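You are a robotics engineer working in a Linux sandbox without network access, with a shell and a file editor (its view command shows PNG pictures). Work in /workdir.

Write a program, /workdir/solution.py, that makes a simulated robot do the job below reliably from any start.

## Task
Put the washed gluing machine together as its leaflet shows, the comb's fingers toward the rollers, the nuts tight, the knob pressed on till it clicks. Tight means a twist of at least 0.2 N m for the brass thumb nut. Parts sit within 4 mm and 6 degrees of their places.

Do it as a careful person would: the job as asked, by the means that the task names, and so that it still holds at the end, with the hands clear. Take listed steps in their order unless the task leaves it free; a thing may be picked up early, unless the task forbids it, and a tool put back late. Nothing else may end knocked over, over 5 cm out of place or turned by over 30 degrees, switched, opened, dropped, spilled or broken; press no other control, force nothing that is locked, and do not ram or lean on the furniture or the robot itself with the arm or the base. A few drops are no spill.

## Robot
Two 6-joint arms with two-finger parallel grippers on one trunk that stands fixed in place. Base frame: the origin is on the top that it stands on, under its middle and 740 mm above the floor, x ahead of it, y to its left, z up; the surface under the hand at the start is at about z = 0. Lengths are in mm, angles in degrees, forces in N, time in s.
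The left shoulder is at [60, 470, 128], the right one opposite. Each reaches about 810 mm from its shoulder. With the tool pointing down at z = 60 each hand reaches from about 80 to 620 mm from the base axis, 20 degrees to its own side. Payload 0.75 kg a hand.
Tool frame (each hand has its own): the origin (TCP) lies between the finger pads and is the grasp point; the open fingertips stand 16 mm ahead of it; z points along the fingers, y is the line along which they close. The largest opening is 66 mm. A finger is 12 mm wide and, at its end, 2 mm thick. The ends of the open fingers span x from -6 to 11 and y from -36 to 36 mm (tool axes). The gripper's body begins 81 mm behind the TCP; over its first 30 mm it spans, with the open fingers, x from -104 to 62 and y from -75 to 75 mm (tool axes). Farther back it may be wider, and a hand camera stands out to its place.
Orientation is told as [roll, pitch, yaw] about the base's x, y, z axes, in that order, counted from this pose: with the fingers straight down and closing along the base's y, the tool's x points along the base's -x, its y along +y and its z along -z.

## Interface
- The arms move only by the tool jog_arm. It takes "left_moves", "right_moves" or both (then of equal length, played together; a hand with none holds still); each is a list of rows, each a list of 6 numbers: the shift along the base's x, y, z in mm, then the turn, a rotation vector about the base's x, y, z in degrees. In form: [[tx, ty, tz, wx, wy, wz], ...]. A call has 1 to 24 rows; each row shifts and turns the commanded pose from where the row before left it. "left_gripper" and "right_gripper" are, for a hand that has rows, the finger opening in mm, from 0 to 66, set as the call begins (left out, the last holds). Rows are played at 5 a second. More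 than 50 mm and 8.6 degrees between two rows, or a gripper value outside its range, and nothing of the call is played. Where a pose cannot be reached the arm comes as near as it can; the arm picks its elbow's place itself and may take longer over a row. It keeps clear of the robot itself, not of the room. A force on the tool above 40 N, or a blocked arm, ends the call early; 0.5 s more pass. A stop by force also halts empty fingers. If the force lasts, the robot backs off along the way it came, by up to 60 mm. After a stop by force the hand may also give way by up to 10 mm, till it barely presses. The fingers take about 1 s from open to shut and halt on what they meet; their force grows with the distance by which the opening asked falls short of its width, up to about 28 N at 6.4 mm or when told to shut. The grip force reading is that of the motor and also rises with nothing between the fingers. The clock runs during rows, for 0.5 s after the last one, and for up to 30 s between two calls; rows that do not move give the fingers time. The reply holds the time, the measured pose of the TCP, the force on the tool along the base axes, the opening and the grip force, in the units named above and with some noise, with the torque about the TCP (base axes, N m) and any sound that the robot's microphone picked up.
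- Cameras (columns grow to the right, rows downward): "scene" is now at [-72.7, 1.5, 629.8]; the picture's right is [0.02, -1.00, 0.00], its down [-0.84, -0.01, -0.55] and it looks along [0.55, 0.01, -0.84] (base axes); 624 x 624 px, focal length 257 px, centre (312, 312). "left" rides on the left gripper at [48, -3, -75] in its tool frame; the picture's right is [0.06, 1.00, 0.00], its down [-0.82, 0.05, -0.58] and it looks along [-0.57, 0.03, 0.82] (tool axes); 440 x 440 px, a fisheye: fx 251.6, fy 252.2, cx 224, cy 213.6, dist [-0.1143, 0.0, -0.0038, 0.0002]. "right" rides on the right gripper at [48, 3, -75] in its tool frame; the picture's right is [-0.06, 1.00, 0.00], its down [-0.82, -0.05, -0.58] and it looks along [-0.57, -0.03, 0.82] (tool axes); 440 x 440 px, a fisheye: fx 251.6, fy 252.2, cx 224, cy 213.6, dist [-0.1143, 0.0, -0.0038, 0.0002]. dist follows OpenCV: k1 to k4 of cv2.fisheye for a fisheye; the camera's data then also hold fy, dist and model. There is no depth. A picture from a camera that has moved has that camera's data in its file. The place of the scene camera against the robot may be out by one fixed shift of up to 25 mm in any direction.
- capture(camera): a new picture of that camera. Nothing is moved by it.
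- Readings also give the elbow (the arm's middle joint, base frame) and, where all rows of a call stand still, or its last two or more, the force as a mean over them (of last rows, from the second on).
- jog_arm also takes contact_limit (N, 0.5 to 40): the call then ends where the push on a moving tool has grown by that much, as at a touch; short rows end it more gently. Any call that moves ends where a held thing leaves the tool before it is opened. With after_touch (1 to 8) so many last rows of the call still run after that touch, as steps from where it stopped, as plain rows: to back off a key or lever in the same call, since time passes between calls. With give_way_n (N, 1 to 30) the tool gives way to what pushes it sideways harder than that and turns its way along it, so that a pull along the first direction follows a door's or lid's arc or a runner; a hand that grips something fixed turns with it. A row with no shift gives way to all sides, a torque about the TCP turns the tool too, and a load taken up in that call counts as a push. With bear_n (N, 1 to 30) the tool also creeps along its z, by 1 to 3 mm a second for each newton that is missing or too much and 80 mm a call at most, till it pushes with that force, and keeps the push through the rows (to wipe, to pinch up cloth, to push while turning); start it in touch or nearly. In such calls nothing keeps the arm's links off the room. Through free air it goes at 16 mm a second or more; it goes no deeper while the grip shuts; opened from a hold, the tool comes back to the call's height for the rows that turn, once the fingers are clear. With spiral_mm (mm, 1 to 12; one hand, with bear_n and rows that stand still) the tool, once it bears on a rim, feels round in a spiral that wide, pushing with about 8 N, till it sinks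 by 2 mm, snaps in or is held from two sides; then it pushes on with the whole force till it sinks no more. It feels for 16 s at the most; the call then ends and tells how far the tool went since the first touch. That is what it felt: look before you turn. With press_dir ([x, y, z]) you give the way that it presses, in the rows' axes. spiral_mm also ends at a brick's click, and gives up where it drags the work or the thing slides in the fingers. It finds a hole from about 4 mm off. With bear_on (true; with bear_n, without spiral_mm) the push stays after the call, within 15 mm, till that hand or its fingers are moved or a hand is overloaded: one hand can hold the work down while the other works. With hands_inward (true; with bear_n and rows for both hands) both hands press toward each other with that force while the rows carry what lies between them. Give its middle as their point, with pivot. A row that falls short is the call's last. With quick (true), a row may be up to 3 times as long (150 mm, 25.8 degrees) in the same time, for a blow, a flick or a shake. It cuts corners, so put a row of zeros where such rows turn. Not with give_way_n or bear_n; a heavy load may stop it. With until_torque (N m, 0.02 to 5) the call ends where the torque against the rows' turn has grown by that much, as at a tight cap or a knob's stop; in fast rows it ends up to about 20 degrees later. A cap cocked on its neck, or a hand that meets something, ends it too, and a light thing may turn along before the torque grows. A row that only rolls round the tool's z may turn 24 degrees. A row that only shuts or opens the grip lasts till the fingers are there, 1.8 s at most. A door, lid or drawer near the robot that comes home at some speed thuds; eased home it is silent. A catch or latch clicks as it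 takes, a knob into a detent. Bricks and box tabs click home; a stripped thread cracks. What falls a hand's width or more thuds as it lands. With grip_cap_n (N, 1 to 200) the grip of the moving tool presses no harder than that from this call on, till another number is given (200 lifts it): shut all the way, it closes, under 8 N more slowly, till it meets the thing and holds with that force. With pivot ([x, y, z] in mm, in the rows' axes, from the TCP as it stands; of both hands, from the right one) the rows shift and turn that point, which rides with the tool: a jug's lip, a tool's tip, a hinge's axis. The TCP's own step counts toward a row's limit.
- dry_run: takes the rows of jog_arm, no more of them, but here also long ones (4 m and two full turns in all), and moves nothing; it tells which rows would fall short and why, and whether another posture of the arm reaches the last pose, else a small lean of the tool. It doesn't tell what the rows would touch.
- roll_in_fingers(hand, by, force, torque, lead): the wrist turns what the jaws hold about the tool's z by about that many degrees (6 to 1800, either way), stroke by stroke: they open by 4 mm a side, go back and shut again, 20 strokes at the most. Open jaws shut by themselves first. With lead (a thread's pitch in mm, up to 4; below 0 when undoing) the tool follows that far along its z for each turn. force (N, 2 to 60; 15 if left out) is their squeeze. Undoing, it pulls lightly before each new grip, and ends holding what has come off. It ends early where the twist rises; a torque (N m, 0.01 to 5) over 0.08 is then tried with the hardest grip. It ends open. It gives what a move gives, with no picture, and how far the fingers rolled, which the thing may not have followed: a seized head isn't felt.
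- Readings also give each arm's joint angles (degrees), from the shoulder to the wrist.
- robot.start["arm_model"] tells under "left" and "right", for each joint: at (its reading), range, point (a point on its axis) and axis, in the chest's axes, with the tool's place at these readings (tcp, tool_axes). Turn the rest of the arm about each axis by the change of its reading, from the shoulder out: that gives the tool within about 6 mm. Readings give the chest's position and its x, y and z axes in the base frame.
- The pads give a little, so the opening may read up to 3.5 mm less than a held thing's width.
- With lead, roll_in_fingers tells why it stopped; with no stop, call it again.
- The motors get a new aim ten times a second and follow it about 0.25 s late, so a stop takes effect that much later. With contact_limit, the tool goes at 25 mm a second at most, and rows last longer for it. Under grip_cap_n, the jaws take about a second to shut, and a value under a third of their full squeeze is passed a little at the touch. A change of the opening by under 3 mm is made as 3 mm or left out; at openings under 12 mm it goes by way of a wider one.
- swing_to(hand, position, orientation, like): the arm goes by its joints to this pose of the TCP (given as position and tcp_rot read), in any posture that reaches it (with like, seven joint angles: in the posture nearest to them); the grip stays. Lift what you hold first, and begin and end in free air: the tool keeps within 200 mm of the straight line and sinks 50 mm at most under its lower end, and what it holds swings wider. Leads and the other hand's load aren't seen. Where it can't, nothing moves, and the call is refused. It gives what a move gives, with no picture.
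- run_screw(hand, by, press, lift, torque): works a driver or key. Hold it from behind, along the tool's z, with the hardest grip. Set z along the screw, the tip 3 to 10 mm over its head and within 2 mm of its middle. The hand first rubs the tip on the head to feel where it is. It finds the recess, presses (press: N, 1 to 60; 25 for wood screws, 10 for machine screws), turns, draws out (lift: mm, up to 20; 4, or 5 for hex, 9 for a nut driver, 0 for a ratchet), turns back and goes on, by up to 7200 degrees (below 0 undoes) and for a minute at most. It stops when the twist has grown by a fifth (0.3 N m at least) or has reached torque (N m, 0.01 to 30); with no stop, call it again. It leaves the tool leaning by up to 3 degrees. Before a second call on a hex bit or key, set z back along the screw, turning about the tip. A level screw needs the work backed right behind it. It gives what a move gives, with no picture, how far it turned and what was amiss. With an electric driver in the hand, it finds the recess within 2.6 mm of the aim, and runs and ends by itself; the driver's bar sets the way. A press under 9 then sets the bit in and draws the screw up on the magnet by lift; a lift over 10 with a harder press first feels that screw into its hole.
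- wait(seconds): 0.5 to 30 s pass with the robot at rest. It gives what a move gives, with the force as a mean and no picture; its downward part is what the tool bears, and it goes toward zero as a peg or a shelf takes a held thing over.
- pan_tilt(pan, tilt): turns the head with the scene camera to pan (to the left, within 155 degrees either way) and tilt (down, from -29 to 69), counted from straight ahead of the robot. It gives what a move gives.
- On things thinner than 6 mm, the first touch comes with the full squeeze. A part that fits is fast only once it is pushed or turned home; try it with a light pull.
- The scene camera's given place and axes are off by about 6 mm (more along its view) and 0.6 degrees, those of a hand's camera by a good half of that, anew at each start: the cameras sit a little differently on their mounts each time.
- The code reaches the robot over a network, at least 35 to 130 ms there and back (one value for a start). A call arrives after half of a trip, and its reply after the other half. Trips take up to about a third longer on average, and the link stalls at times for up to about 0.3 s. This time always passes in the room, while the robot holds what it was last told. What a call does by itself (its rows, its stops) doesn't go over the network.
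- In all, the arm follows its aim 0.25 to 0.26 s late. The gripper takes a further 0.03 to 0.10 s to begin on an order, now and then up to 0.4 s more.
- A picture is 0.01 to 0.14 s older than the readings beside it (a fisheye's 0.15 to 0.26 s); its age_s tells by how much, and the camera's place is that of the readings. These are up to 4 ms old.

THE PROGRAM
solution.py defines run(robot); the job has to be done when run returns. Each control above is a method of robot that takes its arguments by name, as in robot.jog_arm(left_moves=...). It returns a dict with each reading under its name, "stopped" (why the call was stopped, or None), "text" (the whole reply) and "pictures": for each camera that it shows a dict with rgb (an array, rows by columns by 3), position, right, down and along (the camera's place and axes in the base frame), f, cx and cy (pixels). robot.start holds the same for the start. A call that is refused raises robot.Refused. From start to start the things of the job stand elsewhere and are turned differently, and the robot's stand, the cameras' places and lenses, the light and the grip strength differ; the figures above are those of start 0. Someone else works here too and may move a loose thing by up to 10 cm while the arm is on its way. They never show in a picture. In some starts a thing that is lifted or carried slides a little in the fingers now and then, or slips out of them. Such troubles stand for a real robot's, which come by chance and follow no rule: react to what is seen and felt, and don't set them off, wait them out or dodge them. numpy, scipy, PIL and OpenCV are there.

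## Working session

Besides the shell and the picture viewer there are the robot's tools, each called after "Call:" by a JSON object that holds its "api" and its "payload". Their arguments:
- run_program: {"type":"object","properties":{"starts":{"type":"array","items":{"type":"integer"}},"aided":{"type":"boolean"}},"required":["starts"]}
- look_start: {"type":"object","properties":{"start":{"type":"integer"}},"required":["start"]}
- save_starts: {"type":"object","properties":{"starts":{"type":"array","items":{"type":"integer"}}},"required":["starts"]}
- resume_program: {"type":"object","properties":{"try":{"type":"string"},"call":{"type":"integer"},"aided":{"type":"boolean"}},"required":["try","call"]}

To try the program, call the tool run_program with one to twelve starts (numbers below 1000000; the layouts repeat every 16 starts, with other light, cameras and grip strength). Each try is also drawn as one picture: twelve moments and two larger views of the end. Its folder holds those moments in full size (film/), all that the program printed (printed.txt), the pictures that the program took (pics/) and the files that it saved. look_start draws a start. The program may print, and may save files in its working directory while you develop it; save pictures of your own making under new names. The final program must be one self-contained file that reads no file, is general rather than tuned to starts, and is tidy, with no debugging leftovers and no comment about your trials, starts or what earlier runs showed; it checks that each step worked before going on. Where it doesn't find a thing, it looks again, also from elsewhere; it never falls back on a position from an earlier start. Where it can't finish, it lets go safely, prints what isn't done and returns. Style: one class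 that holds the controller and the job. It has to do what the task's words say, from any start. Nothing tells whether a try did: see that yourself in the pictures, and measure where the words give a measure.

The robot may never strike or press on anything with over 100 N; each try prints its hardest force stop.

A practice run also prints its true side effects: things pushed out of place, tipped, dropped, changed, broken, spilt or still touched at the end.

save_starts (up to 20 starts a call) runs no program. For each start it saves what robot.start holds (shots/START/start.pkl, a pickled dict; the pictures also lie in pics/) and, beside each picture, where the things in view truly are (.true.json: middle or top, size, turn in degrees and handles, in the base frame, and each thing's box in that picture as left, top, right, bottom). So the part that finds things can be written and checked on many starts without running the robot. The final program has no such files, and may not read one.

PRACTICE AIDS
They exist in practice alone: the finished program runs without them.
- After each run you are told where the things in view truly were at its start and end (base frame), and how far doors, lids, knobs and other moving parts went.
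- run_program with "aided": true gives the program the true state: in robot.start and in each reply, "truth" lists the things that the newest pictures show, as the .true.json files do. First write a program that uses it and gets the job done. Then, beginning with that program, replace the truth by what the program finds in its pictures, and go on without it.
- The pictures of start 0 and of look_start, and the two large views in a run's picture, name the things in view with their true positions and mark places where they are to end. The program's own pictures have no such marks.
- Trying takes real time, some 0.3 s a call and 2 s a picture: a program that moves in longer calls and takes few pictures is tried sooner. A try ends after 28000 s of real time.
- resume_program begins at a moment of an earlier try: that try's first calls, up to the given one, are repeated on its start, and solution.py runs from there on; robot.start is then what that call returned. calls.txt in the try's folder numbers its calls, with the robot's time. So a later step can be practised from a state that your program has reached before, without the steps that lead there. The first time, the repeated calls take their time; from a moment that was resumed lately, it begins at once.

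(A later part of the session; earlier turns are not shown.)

```bash
cd /workdir && wc -l src/* dev/*.py && cat dev/build.sh && cat src/10_geometry.py src/20_models.py
```

```text
   268 src/10_geometry.py
   116 src/20_models.py
   270 src/30_vision.py
   119 src/35_detect.py
    59 src/40_table.py
   130 src/45_plan.py
   354 src/50_control.py
   338 src/60_handle.py
    22 dev/ba.py
    41 dev/bot.py
    29 dev/cam.py
  1563 dev/core.py
     9 dev/e_end.py
    15 dev/e_id.py
    31 dev/e_ins.py
     7 dev/e_job.py
    18 dev/e_knob.py
    15 dev/e_knob2.py
    13 dev/e_knob3.py
    20 dev/e_nut.py
    21 dev/e_nut2.py
    13 dev/e_nut3.py
     9 dev/e_survey.py
     5 dev/e_truth.py
   130 dev/eng.py
    55 dev/fit_finger.py
    23 dev/fit_frame.py
    41 dev/fit_kin.py
    19 dev/fit_knob.py
    42 dev/fit_parts.py
    55 dev/fit_parts2.py
    22 dev/fit_parts3.py
    11 dev/fit_stiff.py
    68 dev/harness.py
    23 dev/init_frame.py
    36 dev/kin.py
    30 dev/lib.py
    13 dev/mont.py
    18 dev/t1.py
    11 dev/t2.py
     9 dev/t3.py
     5 dev/t_31.py
    10 dev/t_bore.py
    30 dev/t_col.py
    15 dev/t_det.py
    14 dev/t_det2.py
    10 dev/t_frame.py
    29 dev/t_id.py
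     4 dev/t_id2.py
    19 dev/t_id3.py
    34 dev/t_id4.py
    17 dev/t_knob.py
     5 dev/t_lab.py
    25 dev/t_light.py
     8 dev/t_pics.py
    15 dev/t_plan.py
    13 dev/t_plan2.py
     7 dev/t_plan3.py
    13 dev/t_s11.py
    24 dev/t_way.py
    16 dev/t_way2.py
    12 dev/t_way3.py
    14 dev/truth.py
    12 dev/v.py
  4442 total
#!/bin/bash
# build.sh exp.py : solution.py = sources + dev harness + experiment ; no argument: the final program
cd /workdir
if [ -z "$1" ]; then cat src/[0-9]*.py > solution.py; else cat src/[0-9]*.py dev/harness.py dev/$1 > solution.py; fi
python -c "import ast;ast.parse(open('solution.py').read())"; wc -l solution.py
"""Put the gluing machine together with two soft arms and their cameras.

Lengths are in mm and angles in degrees.  Poses are 4 x 4 matrices; "world" is the robot's base
frame, "machine" has its origin on the table under the middle slots, x to the rear, y to the left.
"""
import functools
import itertools
import math
from types import SimpleNamespace as Record

import cv2
import numpy as np
from scipy.spatial.transform import Rotation

AXES = np.eye(3)


# ---------------------------------------------------------------------------------- poses

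def rigid(rotation, at=(0, 0, 0)):
    matrix = np.eye(4)
    matrix[:3, :3], matrix[:3, 3] = rotation, at
    return matrix


def spin(axis, angle):
    """Rotation matrix about the x (0), y (1) or z (2) axis."""
    c, s = math.cos(math.radians(angle)), math.sin(math.radians(angle))
    return np.array((((1, 0, 0), (0, c, -s), (0, s, c)), ((c, 0, s), (0, 1, 0), (-s, 0, c)),
                     ((c, -s, 0), (s, c, 0), (0, 0, 1)))[axis])


def pose(x=0, y=0, z=0, roll=0, pitch=0, yaw=0):
    return rigid(spin(2, yaw) @ spin(1, pitch) @ spin(0, roll), (x, y, z))


def inverse(matrix):
    return rigid(matrix[:3, :3].T, -matrix[:3, 3] @ matrix[:3, :3])


def carry(matrix, points):
    return points @ matrix[:3, :3].T + matrix[:3, 3]


def twist(step):
    """The pose made of a shift and a rotation vector."""
    return rigid(Rotation.from_rotvec(step[3:], degrees=True).as_matrix(), step[:3])


def between(first, second):
    """Shift and rotation vector, in the outer axes, that lead from one pose to another."""
    turn = Rotation.from_matrix(second[:3, :3] @ first[:3, :3].T).as_rotvec(degrees=True)
    return np.r_[second[:3, 3] - first[:3, 3], turn]


def moved(matrix, step):
    """The pose shifted, and turned about its own origin, in the outer axes."""
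    return rigid(twist(step)[:3, :3] @ matrix[:3, :3], matrix[:3, 3] + step[:3])


def lifted(matrix, height):
    return rigid(matrix[:3, :3], matrix[:3, 3] + (0, 0, height))


def norm(vector):
    return np.linalg.norm(vector, axis=-1)


def unit(vector):
    return vector / norm(vector)[..., None]


def spread(sigmas, rotation=AXES):
    """Covariance of a small pose change whose deviations are given along the rotation's axes."""
    both = np.kron(np.eye(2), rotation)
    return both @ np.diag(np.square(sigmas)) @ both.T


# ---------------------------------------------------------------------------------- the arms

SHOULDERS = {"left": np.array((60., 470, 128)), "right": np.array((60., -470, 128))}
UPPER_ARM, FOREARM, HAND = 305.94, 300.0, 199.8
JOINT_RANGE = np.array(((-135, -62, 14, -100, 14, -168), (135, 78, 150, 100, 121, 168)))
AIM_RANGE = JOINT_RANGE + np.array(((-5,), (5,)))
FRICTION = np.array((0.28, 0.55, 0.42, 0.12, 0.15, 0.28))  # how far each joint trails its aim
SOFTNESS = np.array((0.72, 0.22, 0.22, 0.75, 0.5, 0.6))  # and how far it gives, per N m
TIP = np.array((3.9, 0, 15.2))  # middle of the fingertips, tool axes
DOWN = pose(pitch=180)


def limbs(hand, q):
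    """Elbow, wrist and tool pose at these joint angles."""
    upper = spin(2, q[0]) @ spin(1, q[1])
    fore = upper @ spin(1, q[2])
    elbow = SHOULDERS[hand] + UPPER_ARM * upper[:, 2]
    wrist = elbow + FOREARM * fore[:, 2]
    rotation = fore @ spin(2, q[3]) @ spin(1, q[4]) @ spin(2, q[5])
    return elbow, wrist, rigid(rotation, wrist + HAND * rotation[:, 2])


def forward(hand, q):
    return limbs(hand, q)[2]


def joints(hand, tool):
    """Elbow-up joint angles for a tool pose; out of reach, those of the stretched arm."""
    x, y, z = tool[:3, 3] - HAND * tool[:3, 2] - SHOULDERS[hand]
    cosine = (x * x + y * y + z * z - UPPER_ARM ** 2 - FOREARM ** 2) / (2 * UPPER_ARM * FOREARM)
    bend = math.acos(min(max(cosine, -1), 1))
    lean = math.atan2(math.hypot(x, y), z) - math.atan2(
        FOREARM * math.sin(bend), UPPER_ARM + FOREARM * math.cos(bend))
    arm = np.degrees((math.atan2(y, x), lean, bend))
    m = (spin(2, arm[0]) @ spin(1, arm[1] + arm[2])).T @ tool[:3, :3]
    return np.r_[arm, np.degrees((math.atan2(m[1, 2], m[0, 2]), math.acos(min(m[2, 2], 1)),
                                  math.atan2(m[2, 1], -m[2, 0])))]


def giving(hand, q, point, force):
    """How far beyond these joint angles the aims must lie for a point of the tool to push with a force."""
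    levers = [carry(forward(hand, q + step), point) - carry(forward(hand, q), point) for step in 0.01 * np.eye(6)]
    return SOFTNESS * (np.array(levers) @ force) / math.radians(0.01) / 1000


def in_range(q):
    return bool(np.all((q > JOINT_RANGE[0]) & (q < JOINT_RANGE[1])))


def flexed(q, errors):
    """True joint angles from the motors' readings: offsets plus give under the hand's weight."""
    a, b, c, d = np.radians((q[1], q[1] + q[2], q[3], q[4]))
    weight = (0, math.sin(a) + math.sin(b), math.sin(b), -math.sin(b) * math.sin(c) * math.sin(d),
              math.sin(b) * math.cos(c) * math.cos(d) + math.cos(b) * math.sin(d), 0)
    return q + errors[:6] + errors[6:12] * weight


def finger_section(z, gap):
    """Corners of one finger's cross-section at this z of the tool."""
    back = TIP[2] - z
    near = np.interp(back, (0, 59, 67), (8.7, 20.5, 31.5))
    inner, outer = gap / 2 + 0.1 * back, gap / 2 + min(2.1 + 0.44 * back, 28)
    far = max(-1 - 0.366 * back, -28)
    return np.array(((far, inner, z), (near, inner, z), (near, outer, z), (far, outer, z)))


def grid(*spans, step):
    """Points on the surface of a box."""
    ticks = [np.linspace(a, b, int((b - a) / step) + 2) for a, b in spans]
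    points = np.stack(np.meshgrid(*ticks), -1).reshape(-1, len(spans))
    return points[(np.abs(points[..., None] - np.array(spans)) < 1e-6).any((1, 2))]


HAND_BODY = np.vstack([grid(*box, step=7) for box in (
    ((-24, 26), (-76, 76), (-116, -74)), ((-105, -56), (-23, 23), (-138, -96)),
    ((33, 63), (-14, 14), (-98, -66)))] + [grid((-40, 40), (-35, 35), (-235, -116), step=14)])


@functools.lru_cache(None)
def hand_points(gap):
    """Points all over the gripper, in tool axes."""
    points = [HAND_BODY]
    for z in np.r_[TIP[2] + 0.5, 13:-12:-4, -12:-82:-7]:
        (x0, y0, _), _, (x1, y1, _), _ = finger_section(z, gap)
        ring = grid((x0, x1), (y0, y1), step=3.5 if z > -12 else 6)
        points += [np.c_[ring * (1, side), np.full(len(ring), z)] for side in (1, -1)]
    return np.vstack(points)


# ---------------------------------------------------------------------------------- shapes

def across(axis):
    return [a for a in range(3) if a != axis]


def circle(rod, level, count):
    """Points and tangents on a rod's rim; a rod is (axis, a, b, low, high, radius)."""
    axis, a, b, _, _, radius = rod
    u, v = AXES[across(axis)]
    turn = (np.arange(count)[:, None] + 0.5) * 2 * np.pi / count
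    return ((a + radius * np.cos(turn)) * u + (b + radius * np.sin(turn)) * v + level * AXES[axis],
            np.cos(turn) * v - np.sin(turn) * u)


def line(start, end, step):
    count = max(round(norm(end - start) / step), 1)
    return (start + np.outer((np.arange(count) + 0.5) / count, end - start),
            np.tile(unit(end - start), (count, 1)))


def inside(shape, points):
    def within(rod):
        axis, a, b, low, high, radius = rod
        return ((norm(points[:, across(axis)] - (a, b)) < radius)
                & (points[:, axis] > low) & (points[:, axis] < high))

    solid = ((points[:, None] > shape.boxes[..., 0])
             & (points[:, None] < shape.boxes[..., 1])).all(2).any(1)
    for rod in shape.rods:
        solid |= within(rod)
    for rod in shape.holes:
        solid &= ~within(rod)
    return solid


def make_shape(boxes=(), rods=(), holes=(), lines=(), step=1.5):
    """A solid of boxes and rods less bored holes, with its sharp edges and its convex pieces."""
    def ordered(rod):
        return (*rod[:3], *sorted(rod[3:5]), rod[5])

    def chunks(low, high):
        ticks = np.linspace(low, high, int((high - low) / 45) + 2)
        return list(zip(ticks, ticks[1:]))

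    shape = Record(boxes=np.sort(np.reshape(boxes, (-1, 3, 2)).astype(float)), step=step, pieces=[],
                   rods=[ordered(rod) for rod in rods], holes=[ordered(rod) for rod in holes])
    edges = [line(np.array(a, float), np.array(b, float), step) for a, b in lines]
    for box in shape.boxes:
        corners = np.array(list(itertools.product(*box)))
        edges += [line(a, b, step) for a, b in itertools.combinations(corners, 2)
                  if np.count_nonzero(a != b) == 1]
        shape.pieces += [np.array(list(itertools.product(*spans)))
                         for spans in itertools.product(*(chunks(*span) for span in box))]
    for rod in shape.rods + shape.holes:
        edges += [circle(rod, end, max(round(6.3 * rod[5] / step), 8)) for end in rod[3:5]]
    for rod in shape.rods:
        shape.pieces += [np.vstack([circle(rod, end, 16)[0] for end in ends])
                         for ends in chunks(*rod[3:5])]
    points, tangents = map(np.vstack, zip(*edges))
    u = unit(np.cross(tangents, (0.53, 0.31, 0.79)))
    v = np.cross(tangents, u)
    filled = sum(inside(shape, points + 0.25 * (math.cos(t) * u + math.sin(t) * v)).astype(int)
                 for t in np.arange(16) * np.pi / 8)
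    sharp = (filled % 16 > 0) & (np.abs(filled - 8) > 1)
    shape.points, shape.tangents = points[sharp], tangents[sharp]
    return shape


def outline(shape, eye):
    """Edge points and tangents of a shape, with the rods' contours as seen from the eye."""
    edges = [(shape.points, shape.tangents)]
    for axis, a, b, low, high, radius in shape.rods:
        u, v = AXES[across(axis)]
        da, db = eye @ u - a, eye @ v - b
        for side in (1, -1):
            turn = math.atan2(db, da) + side * math.acos(min(radius / math.hypot(da, db), 1))
            foot = (a + radius * math.cos(turn)) * u + (b + radius * math.sin(turn)) * v
            edges.append(line(foot + low * AXES[axis], foot + high * AXES[axis], shape.step))
    return map(np.vstack, zip(*edges))


def hidden(shape, eye, points, shrink=0.15):
    """Which points the shape hides from the eye."""
    ray = points - eye
    ray[np.abs(ray) < 1e-9] = 1e-9
    mask = np.zeros(len(points), bool)
    for box in shape.boxes:
        near, far = (box[:, 0] + shrink - eye) / ray, (box[:, 1] - shrink - eye) / ray
        enter, leave = np.minimum(near, far).max(1), np.maximum(near, far).min(1)
        mask |= (enter < leave) & (enter < 1) & (leave > 0)
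    for axis, a, b, low, high, radius in shape.rods:
        flat, offset = ray[:, across(axis)], eye[across(axis)] - (a, b)
        square, mixed = (flat * flat).sum(1), flat @ offset
        root = np.sqrt(np.maximum(mixed ** 2 - square * (offset @ offset - (radius - shrink) ** 2), 0))
        near, far = (np.array([[low + shrink], [high - shrink]]) - eye[axis]) / ray[:, axis]
        enter = np.maximum((-mixed - root) / square, np.minimum(near, far))
        leave = np.minimum((root - mixed) / square, np.maximum(near, far))
        mask |= (enter < leave) & (enter < 1) & (leave > 0)
    return mask


# ---------------------------------------------------------------------------------- the machine

SIDES = (1, -1)
PLATE = ((-62, -49.6, 74), (-49.6, -42.4, 56), (-42.4, -34, 74), (-34, -12.6, 111),
         (-12.6, 12.6, 36), (12.6, 34, 111), (34, 37.4, 74), (37.4, 46.6, 48),
         (46.6, 62, 74))  # a side plate's columns: from x, to x, top
FRAME = make_shape(
    [(-72, 72, -125, 125, 0, 8)]
    + [(a, b, 95 * side, 105 * side, 8, top) for side in SIDES for a, b, top in PLATE],
    [(2, x, 100 * side, 111, 133.5, 3) for side in SIDES for x in (-25, 25)], step=2.5)



def make_kind(name, colour, count, shape, plan, rests, grips, flips=(), axis=None, play=(1.5, 1, 1), trim=None, stands=None):
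    """A sort of part.  Its own axes are those of the machine when it is in place.

    The plan is its rough width and length from above.  A rest is its height, roll and pitch when it
    lies about, and the play is how far these may be off.  A grip is the point between the fingertips,
    the direction in which they close, and the width.  Flips, and turns about the axis, leave the
    part as it was.
    """
    turns = [np.eye(4)]
    if axis is not None:
        turns = [rigid(spin(axis, angle)) for angle in range(0, 360, 15)]
    for flip in flips:
        turns += [rigid(spin(flip, 180)) @ turn for turn in turns]
    cloud = np.unique(np.vstack(shape.pieces + [shape.points[::4]]).round(1), axis=0)
    coats = [(colour, shape.pieces)]
    if trim:
        thin = [np.sort(np.ptp(piece, axis=0))[1] < 17 and np.abs(piece[:, 1]).max() < trim[1] for piece in shape.pieces]
        coats = [(tint, [piece for piece, flag in zip(shape.pieces, thin) if flag == wanted])
                 for tint, wanted in ((colour, False), (trim[0], True))]
    return Record(name=name, coats=coats, count=count, shape=shape, plan=plan, grips=grips, axis=axis,
                  rests=[pose(0, 0, *rest) for rest in rests], stands=[pose(0, 0, *rest) for rest in stands or rests], play=play, turns=turns, cloud=cloud, holds=None)


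def block(half, grooves):
    """A bearing or a spacer: a core between two flanges, grooved for the shafts."""
    return make_shape(
        [(-12, 12, -5.85, 5.85, -half, half)] + [(-16, 16, 5.85 * s, 9.5 * s, -half, half) for s in SIDES],
        holes=[(1, 0, half * end, -9.5, 9.5, 5.6) for end in grooves],
        lines=[((5.6 * s, -9.5, half * end), (5.6 * s, 9.5, half * end)) for s in SIDES for end in grooves])


def roller(body, shaft, collars, right_end=-112):
    return make_shape(rods=[(1, 0, 0, -70, 70, body), (1, 0, 0, right_end, -70, shaft), (1, 0, 0, 70, 112, shaft)]
                      + [(1, 0, 0, *collar) for collar in collars], step=2)


X, Y, Z = AXES
BEARING = make_kind(
    "bearing", "yellow", 4, block(8, (1,)), (28, 22), [(8, 0, 0), (8, 180, 0)],
    [((0, 0, 0), Y, 19), ((0, 0, -2.6), Y, 19)], (2,), stands=[(8, 0, 0), (8, 180, 0), (16, 0, 90)])
SPACER = make_kind(
    "spacer", "pale", 2, block(21, SIDES), (30, 24), [(21, 0, 0)], [((0, 0, 9), Y, 19)], (0, 2))
CAP = make_kind(
    "cap bar", "black", 2, make_shape([(-35, 35, -9, 9, -6, 6)], holes=[(2, 25 * s, 0, -6, 6, 4) for s in SIDES]),
    (70, 18), [(6, 0, 0)], [((0, 0, -1), Y, 18)], (0, 2))
NUT = make_kind(
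    "nut", "yellow", 4,
    make_shape(rods=[(2, 0, 0, -3.5, 6.5, 13), (2, 0, 0, -6.5, -3.5, 7)], holes=[(2, 0, 0, -6.5, 6.5, 3.7)]),
    (24, 24), [(6.5, 0, 0)], [((0, 0, -3.5), Y, 26)], axis=2)
PAN = make_kind(
    "pan", "pale", 1,
    make_shape([(-34, 34, -80, 80, -14, -12)] + [(32 * s, 34 * s, -80, 80, -12, 14) for s in SIDES]
               + [(-32, 32, 78 * s, 80 * s, -12, 14) for s in SIDES], step=2.5),
    (70, 160), [(14, 0, 0)], [((33, 0, 0), X, 2)], (2,))
BRASS = make_kind(
    "brass roller", "yellow", 1, roller(26, 5, ((86, 90, 8.2), (-90, -86, 8.2), (-114, -112, 8.2)), -128),
    (52, 140), [(38, 0, 0)], [((0, 0, -3), X, 52)], axis=1, play=(5, 2, 1), trim=("shaft", 200), stands=[(26, 0, 0)])
RUBBER = make_kind(
    "rubber roller", "black", 1, roller(16, 5, ((86, 90, 8.2), (-90, -86, 8.2))),
    (32, 140), [(28, 0, 0)], [((0, 0, -3), X, 32)], (2,), axis=1, play=(5, 2, 1), trim=("shaft", 200), stands=[(16, 0, 0)])
STEEL = make_kind(
    "steel roller", "mirror", 1, roller(15, 4, ((90.3, 94.2, 7.3), (-94.2, -90.3, 7.3))),
    (30, 140), [(27, 0, 0)], [((0, 0, -3), X, 30)], (2,), axis=1, play=(5, 2, 1), trim=("shaft", 200), stands=[(15, 0, 0)])
COMB = make_kind(
    "comb", "mirror", 1,
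    make_shape([(-2.65, 2.65, -111, 111, -11, 11)] + [(-6.3, 6.3, 90.2 * s, 93.5 * s, -11, 11) for s in SIDES]
               + [(2.65, 25, y - 3, y + 3, 1, 3) for y in (-54, -27, 27, 54)], step=2),
    (5, 222), [(13, 0, 0), (24, 0, 0), (10, 0, -90), (18, 0, 50), (18, 0, 130)], [((0, 0, -2), X, 5.3), ((10, 0, 2), Y, 60)], play=(6, 3, 10), trim=("blade", 80), stands=[(11, 0, 0), (6.3, 0, -90)])
KNOB = make_kind(
    "knob", "black", 1, make_shape(rods=[(1, 0, 0, -14, 14, 20.5)], holes=[(1, 0, 0, 0, 14, 6.2)]),
    (40, 28), [(31, 0, 0)], [((0, 0, -3), X, 41)], axis=1, play=(3, 3, 1), stands=[(20.5, 0, 0)])
KINDS = (BRASS, RUBBER, STEEL, PAN, COMB, KNOB, CAP, SPACER, BEARING, NUT)


def make_step(kind, seat, gates, back=Z, nudge=(0, 0, 0), drop=0, room=0, lean=57, slack=3, rub=False):
    """A part and its seat in the machine.

    It goes in against 'back' and may catch at the gates, so far short of its seat; there it may be
    rubbed in.  Once in, it is nudged by so much.  Where the hand has no room at the seat it is let go
    'drop' short of it, give or take the slack; the hand's pose is planned 'room' above it, leaning by
    no more than 'lean'.
    """
    hover = max(gates[0] + 25, 155 - seat[2, 3]) if back[2] else gates[0] + 20
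    return Record(kind=kind, seat=seat, gate=gates[0], gates=gates, back=back, hover=hover, nudge=np.array(nudge),
                  drop=drop, room=room, lean=lean, slack=slack, rub=rub)


TIGHT = 0.2  # N m, for a nut
STROKE = 160  # the wrist turns a nut from so far on one side to so far on the other
NUT_PAD = TIP - (3, 0, 0)  # a nut has to be held near the tool's axis
STEPS = (  # in the leaflet's order
    [make_step(BEARING, pose(0, 100 * s, 44), [75], nudge=(0, 4 * s, 0), drop=6, room=8, slack=4.5) for s in SIDES]
    + [make_step(PAN, pose(0, 0, 22), [10], drop=3, room=4, slack=6),
       make_step(BRASS, pose(0, 0, 52), [8.2], rub=True),
       make_step(COMB, pose(-46, 0, 67), [18]),
       make_step(STEEL, pose(42, 0, 52), [29.3], drop=11, room=27, slack=5, rub=True)]
    + [make_step(SPACER, pose(0, 100 * s, 73), [59], nudge=(0, 4 * s, 0)) for s in SIDES]
    + [make_step(RUBBER, pose(0, 0, 94), [8.2], rub=True)]
    + [make_step(BEARING, pose(0, 100 * s, 102, roll=180), [17]) for s in SIDES]
    + [make_step(CAP, pose(0, 100 * s, 117), [22.5, 10], rub=True) for s in SIDES]
    + [make_step(NUT, pose(x, 100 * s, 129.5), [11.5], lean=3) for s in SIDES for x in (25, -25)]
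    + [make_step(KNOB, pose(0, -127, 52), [15], back=-Y, room=-16)])
```

```bash
cd /workdir && cat src/45_plan.py src/50_control.py
```

```text
# ---------------------------------------------------------------------------------- grasps

DETOUR = 14  # the cost of setting a part down on its way


def holds(kind):
    """Every way to hold a kind of part: its pose in the tool, and its width there."""
    if kind.holds is None:
        kind.holds = []
        pad = NUT_PAD if kind is NUT else TIP
        for (point, closing, width), side in itertools.product(kind.grips, SIDES):
            points = hand_points(width + 6)
            for angle in range(0, 360, 9):
                along = twist(np.r_[0, 0, 0, closing * angle])[:3, :3] @ (X if closing[2] else -Z)
                axes = np.column_stack((np.cross(side * closing, along), side * closing, along))
                tool = rigid(axes, point - axes @ pad)
                if not inside(kind.shape, carry(tool, points)).any():
                    kind.holds.append(Record(grasp=inverse(tool), width=width))
    return kind.holds


def backed(tool, distance):
    return tool @ pose(z=-distance)


def stance_cost(hand, tool, gap, site):
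    """How poor a tool pose is for taking or leaving a part, with its way in; infinite if it is barred."""
    way = [joints(hand, backed(tool, distance)) for distance in (0, 6, 14, 26, 50)]
    gate, hover = (joints(hand, lifted(tool, height)) for height in site.heights)
    if not all(map(in_range, way + [hover])):
        return np.inf
    points, terrain = hand_points(gap), site.terrain
    cost = lean_cost(tool) + max(45 - gate[2], 0) ** 2 / 40 + (gate[5] / site.twist) ** 2
    for heights, penalty in ((terrain.wide, 1), (terrain.fair, 4), (terrain.tight, np.inf)):
        least = min(room(hand, q, points, heights, terrain.walls) for q in way)
        if least > 1.5:
            return cost + max(5 - least, 0) / 2
        cost += penalty
    return cost


def lean_cost(tool):
    return (1 + tool[2, 2]) * 30 + tool[2, 1] ** 2 * 40


def make_site(kind, place, spare, terrain, lean=57, heights=(0, 60)):
    """A pose in which a part may be taken or left, with this much spare opening and lean of the tool."""
    place = lifted(place, max(-carry(place, kind.cloud)[:, 2].min(), 0))
    places = np.array([place @ turn for turn in kind.turns])
    tools = [sorted((tool for tool in places @ inverse(hold.grasp) if -tool[2, 2] > math.cos(math.radians(lean))),
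                    key=lean_cost) for hold in holds(kind)]
    return Record(kind=kind, place=place, spare=spare, terrain=terrain, heights=heights, tools=tools, twist=40 if lean < 10 else 200, known={},
                  bounds=np.array([lean_cost(options[0]) if options else np.inf for options in tools]))


def best_stance(site, hand, k):
    """Cost and tool pose of the best way for a hand to be at a site in one of the holds."""
    if (hand, k) not in site.known:
        best, gap = (np.inf, None), min(holds(site.kind)[k].width + site.spare, 66)
        for tool in site.tools[k]:
            if lean_cost(tool) < best[0] - 0.01:
                best = min(best, (stance_cost(hand, tool, gap, site), tool), key=lambda pair: pair[0])
        site.known[hand, k] = best
    return site.known[hand, k]


def plan_move(start, end, limit=np.inf):
    """The best way to carry a part from one site to another without letting go; its cost may be infinite."""
    best, bounds = Record(cost=limit, hand=None), start.bounds + end.bounds
    for k, hand in itertools.product(np.argsort(bounds), SHOULDERS):
        if bounds[k] >= best.cost:
            break
        first, pick = best_stance(start, hand, k)
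        if first + end.bounds[k] < best.cost:
            second, place = best_stance(end, hand, k)
            if first + second < best.cost:
                hold = holds(start.kind)[k]
                best = Record(cost=first + second, hand=hand, hold=hold, pick=pick, place=place @ hold.grasp, end=end)
    return best if best.hand else Record(cost=np.inf)


def stopovers(start, rest):
    """Sites on the bare table for a part in this rest: between the arms, and near where it lies."""
    kind, terrain = start.kind, start.terrain
    spots = np.stack(np.meshgrid(np.arange(100, 560, 10), np.arange(-450, 450, 10)), -1).reshape(-1, 2)
    size = max(kind.plan) / 2
    spare = below(terrain.space, spots) - min(size, 25)
    usable = (spare > 14) & (below(terrain.walls, spots) > size + 70)
    reach = np.max([norm(spots - shoulder[:2]) for shoulder in SHOULDERS.values()], 0)
    for costs in [reach] * 4 + [norm(spots - start.place[:2, 3]) / 2] * 3:
        spot = spots[np.where(usable, costs - 3 * np.minimum(spare, size + 25), np.inf).argmin()]
        if not usable.any():
            break
        usable &= norm(spots - spot) > 60
        for yaw in (0,) if kind.axis == 2 and abs(rest[2, 2]) > 0.9 else range(0, 360, 30):
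            place = pose(*spot, yaw=yaw) @ rest
            if below(terrain.space, carry(place, kind.cloud)).min() > 14:
                yield make_site(kind, place, 12, terrain)


def plan_route(start, goal):
    """The first move of the best way to a goal: straight there, or by a stop on the table."""
    def tilt(place):
        return min(norm((place @ turn)[2, :3] - goal.place[2, :3]) for turn in kind.turns)

    kind, best = start.kind, plan_move(start, goal)
    for rest in sorted(kind.stands, key=tilt):
        if best.cost <= DETOUR + 10 or tilt(rest) > max(tilt(start.place) - 0.3, 0.1):
            break
        for site in stopovers(start, rest):
            onward = plan_move(site, goal, best.cost - DETOUR).cost if tilt(rest) < 0.1 else 100 * tilt(rest)
            first = plan_move(start, site, best.cost - DETOUR - onward) if onward < best.cost else best
            if first.cost + DETOUR + onward < best.cost:
                best, best.cost = first, first.cost + DETOUR + onward
    return best


def nearest(kind, place, like):
    """Of the poses that leave a part just as it lies, the one turned most like another."""
    place = min((place @ turn for turn in kind.turns), key=lambda other: norm(between(other, like)[3:]))
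    if kind.axis is not None:
        place = place @ rigid(spin(kind.axis, between(place, like)[3:] @ place[:3, kind.axis]))
    return place


def gap_between(kind, first, second):
    """The farthest that a point of a part moves from one pose to another."""
    return norm(carry(first, kind.cloud) - carry(second, kind.cloud)).max()


class Assembler:
    """The controller of both arms and the job that they do."""

    class Setback(Exception):
        """A step did not go as planned and has to be taken up again."""

    def __init__(self, robot):
        self.robot, self.reading = robot, robot.start
        self.arms = [Record(hand=hand, span=slice(3 + 18 * k, 21 + 18 * k), held=None, grasp=None, width=54,
                            slack=np.zeros(6), trim=np.zeros(6), parked=False)
                     for k, hand in enumerate(("right", "left"))]
        # What is unknown: the frame's x, y and yaw, then for each arm its joints' offsets, their
        # give under weight and its camera's place.
        self.errors = np.zeros(39)
        self.doubt = np.diag(np.square(np.r_[25, 25, 3, np.tile(
            (1, 1, 1, 3, 3, 3.5, 0, .3, .3, .4, .4, 0, .5, .5, .9, .3, .3, .3), 2)]))
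        self.loose, self.fitted = [], []
        self.seen, self.bare, self.pale, self.clutter = np.zeros((4, *MAP_SIZE), bool)
        self.walls, self.clicks = None, 0
        for arm in self.arms:
            arm.aim = self.motors(arm)
            arm.given = inverse(forward(arm.hand, arm.aim)) @ make_view(robot.start["pictures"][arm.hand]).pose

    # ------------------------------------------------------------------ where the arms are

    def motors(self, arm):
        read = self.reading
        return joints(arm.hand, pose(*read[arm.hand + "_position"], *read[arm.hand + "_tcp_rot"]) @ DOWN)

    def angles(self, arm):
        return flexed(self.motors(arm), self.errors[arm.span]) + arm.trim

    def tool(self, arm):
        return forward(arm.hand, self.angles(arm))

    def gap(self, arm):
        return self.reading[arm.hand + "_finger_gap"]

    def by_distance(self, point):
        return sorted(self.arms, key=lambda arm: norm(point - SHOULDERS[arm.hand]))

    def machine(self, errors=None):
        x, y, yaw = (self.errors if errors is None else errors)[:3]
        return pose(x, y, yaw=yaw)

    # ------------------------------------------------------------------ moving

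    def play(self, arm, aims, gap=None, halts=(), **options):
        """Send the arm's motors through these joint aims, one to a row.  Any stop but the halts is a setback."""
        aims = list(np.clip(aims, *AIM_RANGE))
        tools = [forward(arm.hand, aim) for aim in (arm.aim, *aims)]
        rows = [between(a, b).tolist() for a, b in zip(tools, tools[1:])]
        if any(norm(row[:3]) > 50 or norm(row[3:]) > (8.6 if norm(row[:3]) > 1e-6 else 24) for row in rows):
            self.anchor(arm)
            raise self.Setback(f"the {arm.hand} arm is at the end of its reach")
        if gap is not None:
            options[arm.hand + "_gripper"] = float(np.clip(gap, 0, 66))
        arm.parked = False
        for first in range(0, len(rows), 24):
            self.reading = self.robot.jog_arm(**{arm.hand + "_moves": rows[first:first + 24]}, **options)
            for aim in aims[first:first + 24]:
                arm.aim, arm.slack = aim, np.clip(arm.slack + aim - arm.aim, -FRICTION, FRICTION)
            stopped = self.reading["stopped"] or ""
            self.clicks += "click" in self.reading["text"]
            self.note('SOUND', [l for l in self.reading["text"].split("\n") if re.search("click|thud|sound|heard|crack", l)], [k for k in self.reading if not k.startswith(("left", "right"))]) if re.search("click|thud|sound|heard|crack", self.reading["text"]) else None
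            self.note('TEXT', self.reading["text"][:260]) if "reach" in self.reading["text"] or "command" in self.reading["text"] else None
            if stopped or "pose is now the measured" in self.reading["text"]:
                self.anchor(arm)
            if arm.held and gap is None and ("left the tool" in stopped or self.gap(arm) < arm.width - 6):
                kind, arm.held, self.focus = arm.held, None, self.tool(arm)[:3, 3]
                raise self.Setback(f"the {kind.name} slipped out of the {arm.hand} hand at {self.focus}")
            if stopped and not any(halt in stopped for halt in halts):
                raise self.Setback(f"the {arm.hand} arm stopped: {stopped}")

    def anchor(self, arm):
        """After a stop the robot takes the measured pose for its command."""
        arm.aim, arm.slack = self.motors(arm), np.zeros(6)

    def follow(self, arm, path, pace=30, rest=1, **options):
        """From free air, move through true joint angles at a pace in mm to a row, allowing for friction."""
        path = np.array([self.angles(arm), *path])
        dense = np.vstack([np.linspace(a, b, 12) for a, b in zip(path, path[1:])])
        tools = [forward(arm.hand, q) for q in dense]
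        steps = np.array([between(a, b) for a, b in zip(tools, tools[1:])])
        effort = np.maximum(norm(steps[:, :3]) / pace, norm(steps[:, 3:]) / 6.5)
        effort = np.r_[0, np.cumsum(np.maximum(effort, np.abs(np.diff(dense, axis=0)).max(1) / 9))]
        count = int(effort[-1]) + 1 + 2 * (effort[-1] > 1.5)
        speed = np.minimum(np.minimum(np.arange(count), np.arange(count)[::-1]) / 3 + 1 / 3, 1)
        aims, last, slack = [], path[0], arm.slack
        for done in np.cumsum(speed) / speed.sum() * effort[-1]:
            q = np.array([np.interp(done, effort, column) for column in dense.T])
            last, slack = q, np.clip(slack + 4 * (q - last), -FRICTION, FRICTION)
            aims.append(q - path[0] + arm.aim - arm.slack + slack)
        self.play(arm, aims + aims[-1:] * rest, **options)

    def glide(self, arm, goal, pace=12, **options):
        """Move the tool along a straight line."""
        start = self.tool(arm)
        step = between(start, goal)
        shares = np.linspace(0, 1, int(norm(step[:3]) / 15) + 2)[1:]
        self.follow(arm, [joints(arm.hand, moved(start, step * share)) for share in shares], pace, **options)

    def trace(self, arm, offsets, **options):
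        """Take the command, unturned, through these offsets from where it is."""
        command = forward(arm.hand, arm.aim)
        self.play(arm, [joints(arm.hand, rigid(command[:3, :3], command[:3, 3] + offset))
                        for offset in offsets], **options)

    def shift(self, arm, offset, pace=5, **options):
        count = int(norm(offset) / pace) + 1
        self.trace(arm, np.outer(np.arange(1, count + 1) / count, offset), **options)

    def line_up(self, arm, goal, point, back, within=0.6, first=None):
        """Bring a point of the tool to where a pose has it, ready to go on straight against 'back'.

        Each try comes in by the same loop, which takes up the joints' slack in the same way, so
        that what it misses by can be made good in the next.
        """
        out = unit((goal[:3, 3] - SHOULDERS[arm.hand]) * (1, 1, 0))
        loop = np.outer((12, 12, 12, 12, 8, 4, 0), back) + np.outer((0, 1, 1, 0, 0, 0, 0), 6 * np.cross(Z, out) - 7 * out)
        for attempt in range(5):
            miss = carry(goal, point) - carry(self.tool(arm), point)
            turn = between(self.tool(arm), goal)[3:]
            if attempt and norm(np.cross(miss, back)) < within + 0.1 * attempt and abs(miss @ back) < 2.5:
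                break
            if attempt == 0 and first is not None:
                miss = first
            elif norm(miss) > 25:
                raise self.Setback(f"the {arm.hand} arm does not get to where it is sent")
            command = forward(arm.hand, arm.aim)
            if attempt == 1 and norm(turn) > 0.7:
                command = moved(command, np.r_[carry(command, point) - carry(moved(command, np.r_[0, 0, 0, turn]), point), turn])
            self.play(arm, [joints(arm.hand, moved(command, np.r_[miss + offset, 0, 0, 0])) for offset in loop])
        self.note('line_up', attempt, miss, turn)

    def roll(self, arm, angle, pace=22, **options):
        """Turn the last joint alone, to this angle."""
        turn = angle - arm.aim[5]
        self.play(arm, list(np.linspace(arm.aim, np.r_[arm.aim[:5], angle], int(abs(turn) / pace) + 2)[1:]), **options)

    def fingers(self, arm, gap, **options):
        self.play(arm, [arm.aim] * 2, gap, **options)

    # ------------------------------------------------------------------ keeping clear

    def standing(self):
        """Shapes and poses of the frame and of what has been fitted to it."""
        return [(FRAME, self.machine())] + [(part.kind.shape, self.machine() @ part.seat) for part in self.fitted]

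    def terrain(self, skip=None):
        """Height maps of all that stands on the table: with a tight, a fair and a wide margin."""
        heights = np.float32(14 * cv2.morphologyEx(np.uint8(self.clutter), cv2.MORPH_OPEN, np.ones((9, 9))))
        for shape, place in self.standing() + [(p.kind.shape, p.pose) for p in self.loose if p is not skip]:
            stamp(heights, shape, place)
        tight, fair, wide = (cv2.dilate(heights, disc(margin)) for margin in (2, 6, 12))
        bare = cv2.morphologyEx(np.uint8(self.bare), cv2.MORPH_CLOSE, np.ones((15, 15)))
        space = cv2.distanceTransform(np.uint8(bare & (heights == 0) & (self.walls > 70)), cv2.DIST_L2, 5)
        return Record(tight=tight, fair=fair, wide=wide, walls=self.walls, space=space)

    def body(self, arm, gap=None):
        """Points of the gripper and of what it holds, in tool axes."""
        points = hand_points(self.gap(arm) if gap is None else gap)
        if arm.held:
            points = np.vstack((points, carry(arm.grasp, arm.held.cloud)))
        return points

    def find_way(self, arm, goal, gap=None):
        """A path of joint angles through free air to a pose, over whatever lies in between; or None."""
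        def raised(q, height, radii=(0, 600)):
            tool = forward(arm.hand, q)
            tool = lifted(tool, max(height - carry(tool, points)[:, 2].min() - TIP[2], 0))
            *out, up = tool[:3, 3] - HAND * tool[:3, 2] - SHOULDERS[arm.hand]
            radius = min(np.clip(norm(out), *radii), math.sqrt(max(598 ** 2 - up ** 2, 1)))
            tool[:2, 3] += np.array(out) * (radius / norm(out) - 1)
            return np.clip(joints(arm.hand, tool), *JOINT_RANGE)

        def rooms(path, heights):
            return np.array([room(arm.hand, q, points, heights, terrain.walls) for a, b in zip(path, path[1:])
                             for q in np.linspace(a, b, int(np.abs(b - a).max() / 1.5) + 2)])

        terrain = self.terrain()
        points = np.vstack([self.body(arm, g) for g in {self.gap(arm), self.gap(arm) if gap is None else gap}])
        start, end = self.angles(arm), joints(arm.hand, goal)
        ends = [rooms((q, q), terrain.wide)[0] for q in (start, end)]
        best = np.inf, None
        for radii, height in itertools.product(((0, 600), (300, 460), (370, 370), (290, 290)), (0, 100, 170, 210, 260)):
            path = [start, raised(start, height), raised(start, height, radii),
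                    raised(end, height, radii), raised(end, height), end]
            lack = np.maximum(18 - rooms(path, terrain.wide), 0)
            best = min(best, (lack @ lack + height / 2, path), key=lambda pair: pair[0])
            if lack.max() <= max(18 - min(ends), 0) < 12:
                break
        margins = rooms(best[1], terrain.tight)
        return best[1][1:] if margins.min() >= min(0, margins[0] - 3) else None

    def travel(self, arm, goal, gap=None, path=None):
        """Take the tool to a pose, with the other arm out of the way."""
        for other in self.arms:
            if other is not arm and goal is not PARKED[arm.hand]:
                self.park(other)
        path = path or self.find_way(arm, goal, gap)
        if path is None:
            raise self.Setback(f"no free way for the {arm.hand} arm")
        self.follow(arm, path, 24 if arm.held else 34, rest=2, gap=gap)
        arm.trim = np.zeros(6)

    def park(self, arm):
        if not arm.parked:
            self.travel(arm, PARKED[arm.hand])
            arm.parked = True

    # ------------------------------------------------------------------ looking

    def camera(self, arm, errors, motors):
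        mount = arm.mount @ twist(errors[arm.span][12:])
        return forward(arm.hand, flexed(motors, errors[arm.span])) @ mount

    def look(self, arm, lost=False):
        """A hand camera's view.  Where the frame shows in it, it also teaches the calibration."""
        mount = arm.mount @ twist(self.errors[arm.span][12:])
        view = make_view(self.robot.capture(camera=arm.hand)["pictures"][arm.hand], (mount, self.gap(arm)), arm.mat)
        motors = joints(arm.hand, view.pose @ inverse(arm.given))
        view.pose = self.camera(arm, self.errors, motors)
        view.hand = arm.hand
        view.motors = motors
        others = self.standing()[1:] + [(part.kind.shape, part.pose) for part in self.loose]
        if arm.held:
            others.append((arm.held.shape, view.pose @ inverse(mount) @ arm.grasp))

        def apparent(errors):
            return view.pose @ inverse(self.camera(arm, errors, motors)) @ self.machine(errors)

        machine = self.machine()
        slopes = np.zeros((6, len(self.errors)))
        for k in np.r_[0:3, arm.span]:
            slopes[:, k] = between(machine, apparent(self.errors + 0.01 * np.eye(len(self.errors))[k])) / 0.01
        jitter = slopes[:, arm.span][:, 12:] * (0.5, 0.5, 0.5, 0.12, 0.12, 0.12)
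        doubt = slopes @ self.doubt @ slopes.T + jitter @ jitter.T
        fit = fit_edges(view, FRAME, machine, doubt, others, (9, 6, 4, 2.5))
        if lost and fit.score < 0.6:
            fit = find_frame(view, machine, doubt)
        view.fit = fit
        view.sees_frame = fit.length > 60 and fit.score > 0.45
        if view.sees_frame:
            gain = self.doubt @ slopes.T @ np.linalg.inv(doubt)
            left = np.linalg.inv(fit.information / 2 + np.linalg.inv(doubt))
            self.errors = self.errors + gain @ between(machine, fit.pose)
            self.doubt = self.doubt - gain @ (doubt - left) @ gain.T
            view.pose = self.machine() @ inverse(fit.pose) @ view.pose
        view.tool = view.pose @ inverse(arm.mount @ twist(self.errors[arm.span][12:]))
        arm.trim = joints(arm.hand, view.tool) - flexed(motors, self.errors[arm.span])
        return view

    def look_at(self, arm, point, distance, yaw=0, pitch=0, lost=False):
        """View a point from about this distance, with the hand turned as nearly so as can be."""
        terrain, points = self.terrain(), self.body(arm, 66)
        sight = arm.mount[:3, 3] + distance * spin(1, -13)[:, 2]
        out = point - SHOULDERS[arm.hand]
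        lean = np.r_[unit(out[:2]) @ spin(2, -90)[:2, :2].T, 0]
        for tilt, turn in sorted(itertools.product((0, 12, 24, 36, 48, -12, -24, -36), range(-180, 180, 30)),
                                 key=lambda pair: abs(pair[0]) + abs(pair[1]) / 3):
            tool = twist(np.r_[0, 0, 0, lean * tilt]) @ pose(pitch=pitch, yaw=yaw + turn) @ DOWN
            tool[:3, 3] = point - tool[:3, :3] @ sight
            q = joints(arm.hand, tool)
            if in_range(q) and room(arm.hand, q, points, terrain.wide, terrain.walls) > 20:
                path = self.find_way(arm, tool, 66)
                if path is not None:
                    self.travel(arm, tool, 66, path)
                    return self.look(arm, lost)
        return None

    def chart(self, view, parts=None):
        """Note where a view shows the bare table, walls, and things other than these parts."""
        rows, columns = np.indices(np.array(MAP_SIZE) // 2) * 2 + 0.5
        points = np.stack((rows + MAP_CORNER[0], columns + MAP_CORNER[1], 0 * rows), -1)
        places, slant = project(view, points), norm(points - view.pose[:3, 3]) / view.pose[2, 3]

        def charted(mask, most=2.2):
            return np.kron(sample(mask, places) & (slant < most), np.ones((2, 2), bool))

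        green = np.any([view.free & False] + blobs(view.tints == MAT, 400), 0)
        self.seen |= charted(view.tints > BURNT)
        self.bare |= charted(green)
        self.pale |= charted(np.isin(view.tints, (PALE, DIM)))
        self.walls = wall_distance(self.pale & ~self.bare | ~self.seen, self.bare, self.machine())
        if parts is not None:
            known = np.any([silhouette(view, shape, place, 4) for shape, place in self.standing() + parts], 0)
            self.clutter &= ~charted(view.tints == MAT)
            self.clutter |= charted((view.tints > MAT) & ~known, 1.25)

    def scan(self, view, centre, radius, kinds=KINDS):
        """Bring the list of loose parts up to date round a place.  Gives what this view shows there."""
        def rank(part):
            return (part.quality - 0.7) * part.shown * math.sqrt(part.scale)

        middle_y = self.machine()[1, 3]
        fits = [fit for fit in find_parts(view, kinds, centre, radius, self.standing())
                if on_table(carry(fit.pose, fit.kind.cloud), self.walls) and fit.pose[1, 3] < middle_y + 440]
        news = list(fits)
        for part in list(self.loose):
            now = judge(view, part.kind, Record(pose=part.pose, score=0, length=0))
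            rivals = [fit for fit in news if (fit.mask & now.mask).sum() > 0.4 * min(fit.mask.sum(), now.mask.sum())
                      or fit.kind is part.kind and norm(between(fit.pose, part.pose)[:3]) < 0.5 * min(fit.kind.plan) + 10]
            gone = now.shown > 0.7 and now.inner < -0.35 and norm(part.pose[:2, 3] - centre[:2]) < radius
            if gone or any(rank(fit) > 0.8 * rank(part) for fit in rivals):
                self.loose = [other for other in self.loose if other is not part]
            else:
                news = [fit for fit in news if not any(fit is rival for rival in rivals)]
        self.loose += news
        self.chart(view, [(part.kind.shape, part.pose) for part in self.loose + fits])
        return fits

    def survey(self, distance=290, yaw=0, kinds=KINDS):
        """Look the table over for loose parts."""
        middle_y = self.machine()[1, 3]
        spots = np.stack(np.meshgrid(np.arange(0, 640, 30), np.arange(-600, middle_y + 420, 30), 10.), -1).reshape(-1, 3)
        inward = np.abs(carry(inverse(self.machine()), spots)[:, :2]) - (60, 110)
        spots = spots[[on_table(spot[None], self.walls) for spot in spots] & (inward > 0).any(1)]
        for arm in self.arms[::-1]:
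            while True:
                mine = spots[(spots[:, 1] > middle_y + 60) == (arm.hand == "left")]
                crowd = (np.abs(mine[:, None] - spots) < (0.3 * distance, 0.5 * distance, 1)).all(2).sum(1)
                if not len(mine) or crowd.max() < 3:
                    break
                point = mine[crowd.argmax()]
                view = self.look_at(arm, point, distance, yaw)
                done = norm(spots - point) < 50
                if view:
                    self.scan(view, point, 0.75 * distance, kinds)
                    clear = cv2.erode(np.uint8(view.free), disc(18)) & view.open
                    done |= (norm(spots - point) < 0.7 * distance) & (sample(clear, project(view, spots)) > 0)
                spots = spots[~done]

    def get_bearings(self):
        """Find the frame and the free table, and calibrate both arms on the frame."""
        view = make_view(self.robot.start["pictures"]["scene"])
        red = blobs(cv2.dilate(np.uint8(view.tints == RED), disc(2)), 500)[0]
        fit = find_frame(view, pose(*on_level(view, middle(red), 25)[:2]), spread((20, 20, 20, 1.5, 1.5, 6)))
        self.errors[:2] = fit.pose[:2, 3]
        view.pose = self.machine() @ inverse(fit.pose) @ view.pose
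        self.chart(view)
        for arm in self.arms:
            view = make_view(self.robot.start["pictures"][arm.hand])
            arm.mat, arm.mount = view.mat, fit_fingers(view, arm.given, self.gap(arm))[0]
        for arm in self.arms:
            side = 1 if arm.hand == "left" else -1
            for k, (distance, yaw, pitch, y) in enumerate(
                    ((320, 0, 0, 30), (300, -70, -15, 20), (250, 30, 0, 80), (330, -60, -35, 0))):
                view = self.look_at(arm, carry(self.machine(), np.array((0, side * y, 20))), distance,
                                    side * yaw, pitch, lost=True)
                if view:
                    self.chart(view)
```

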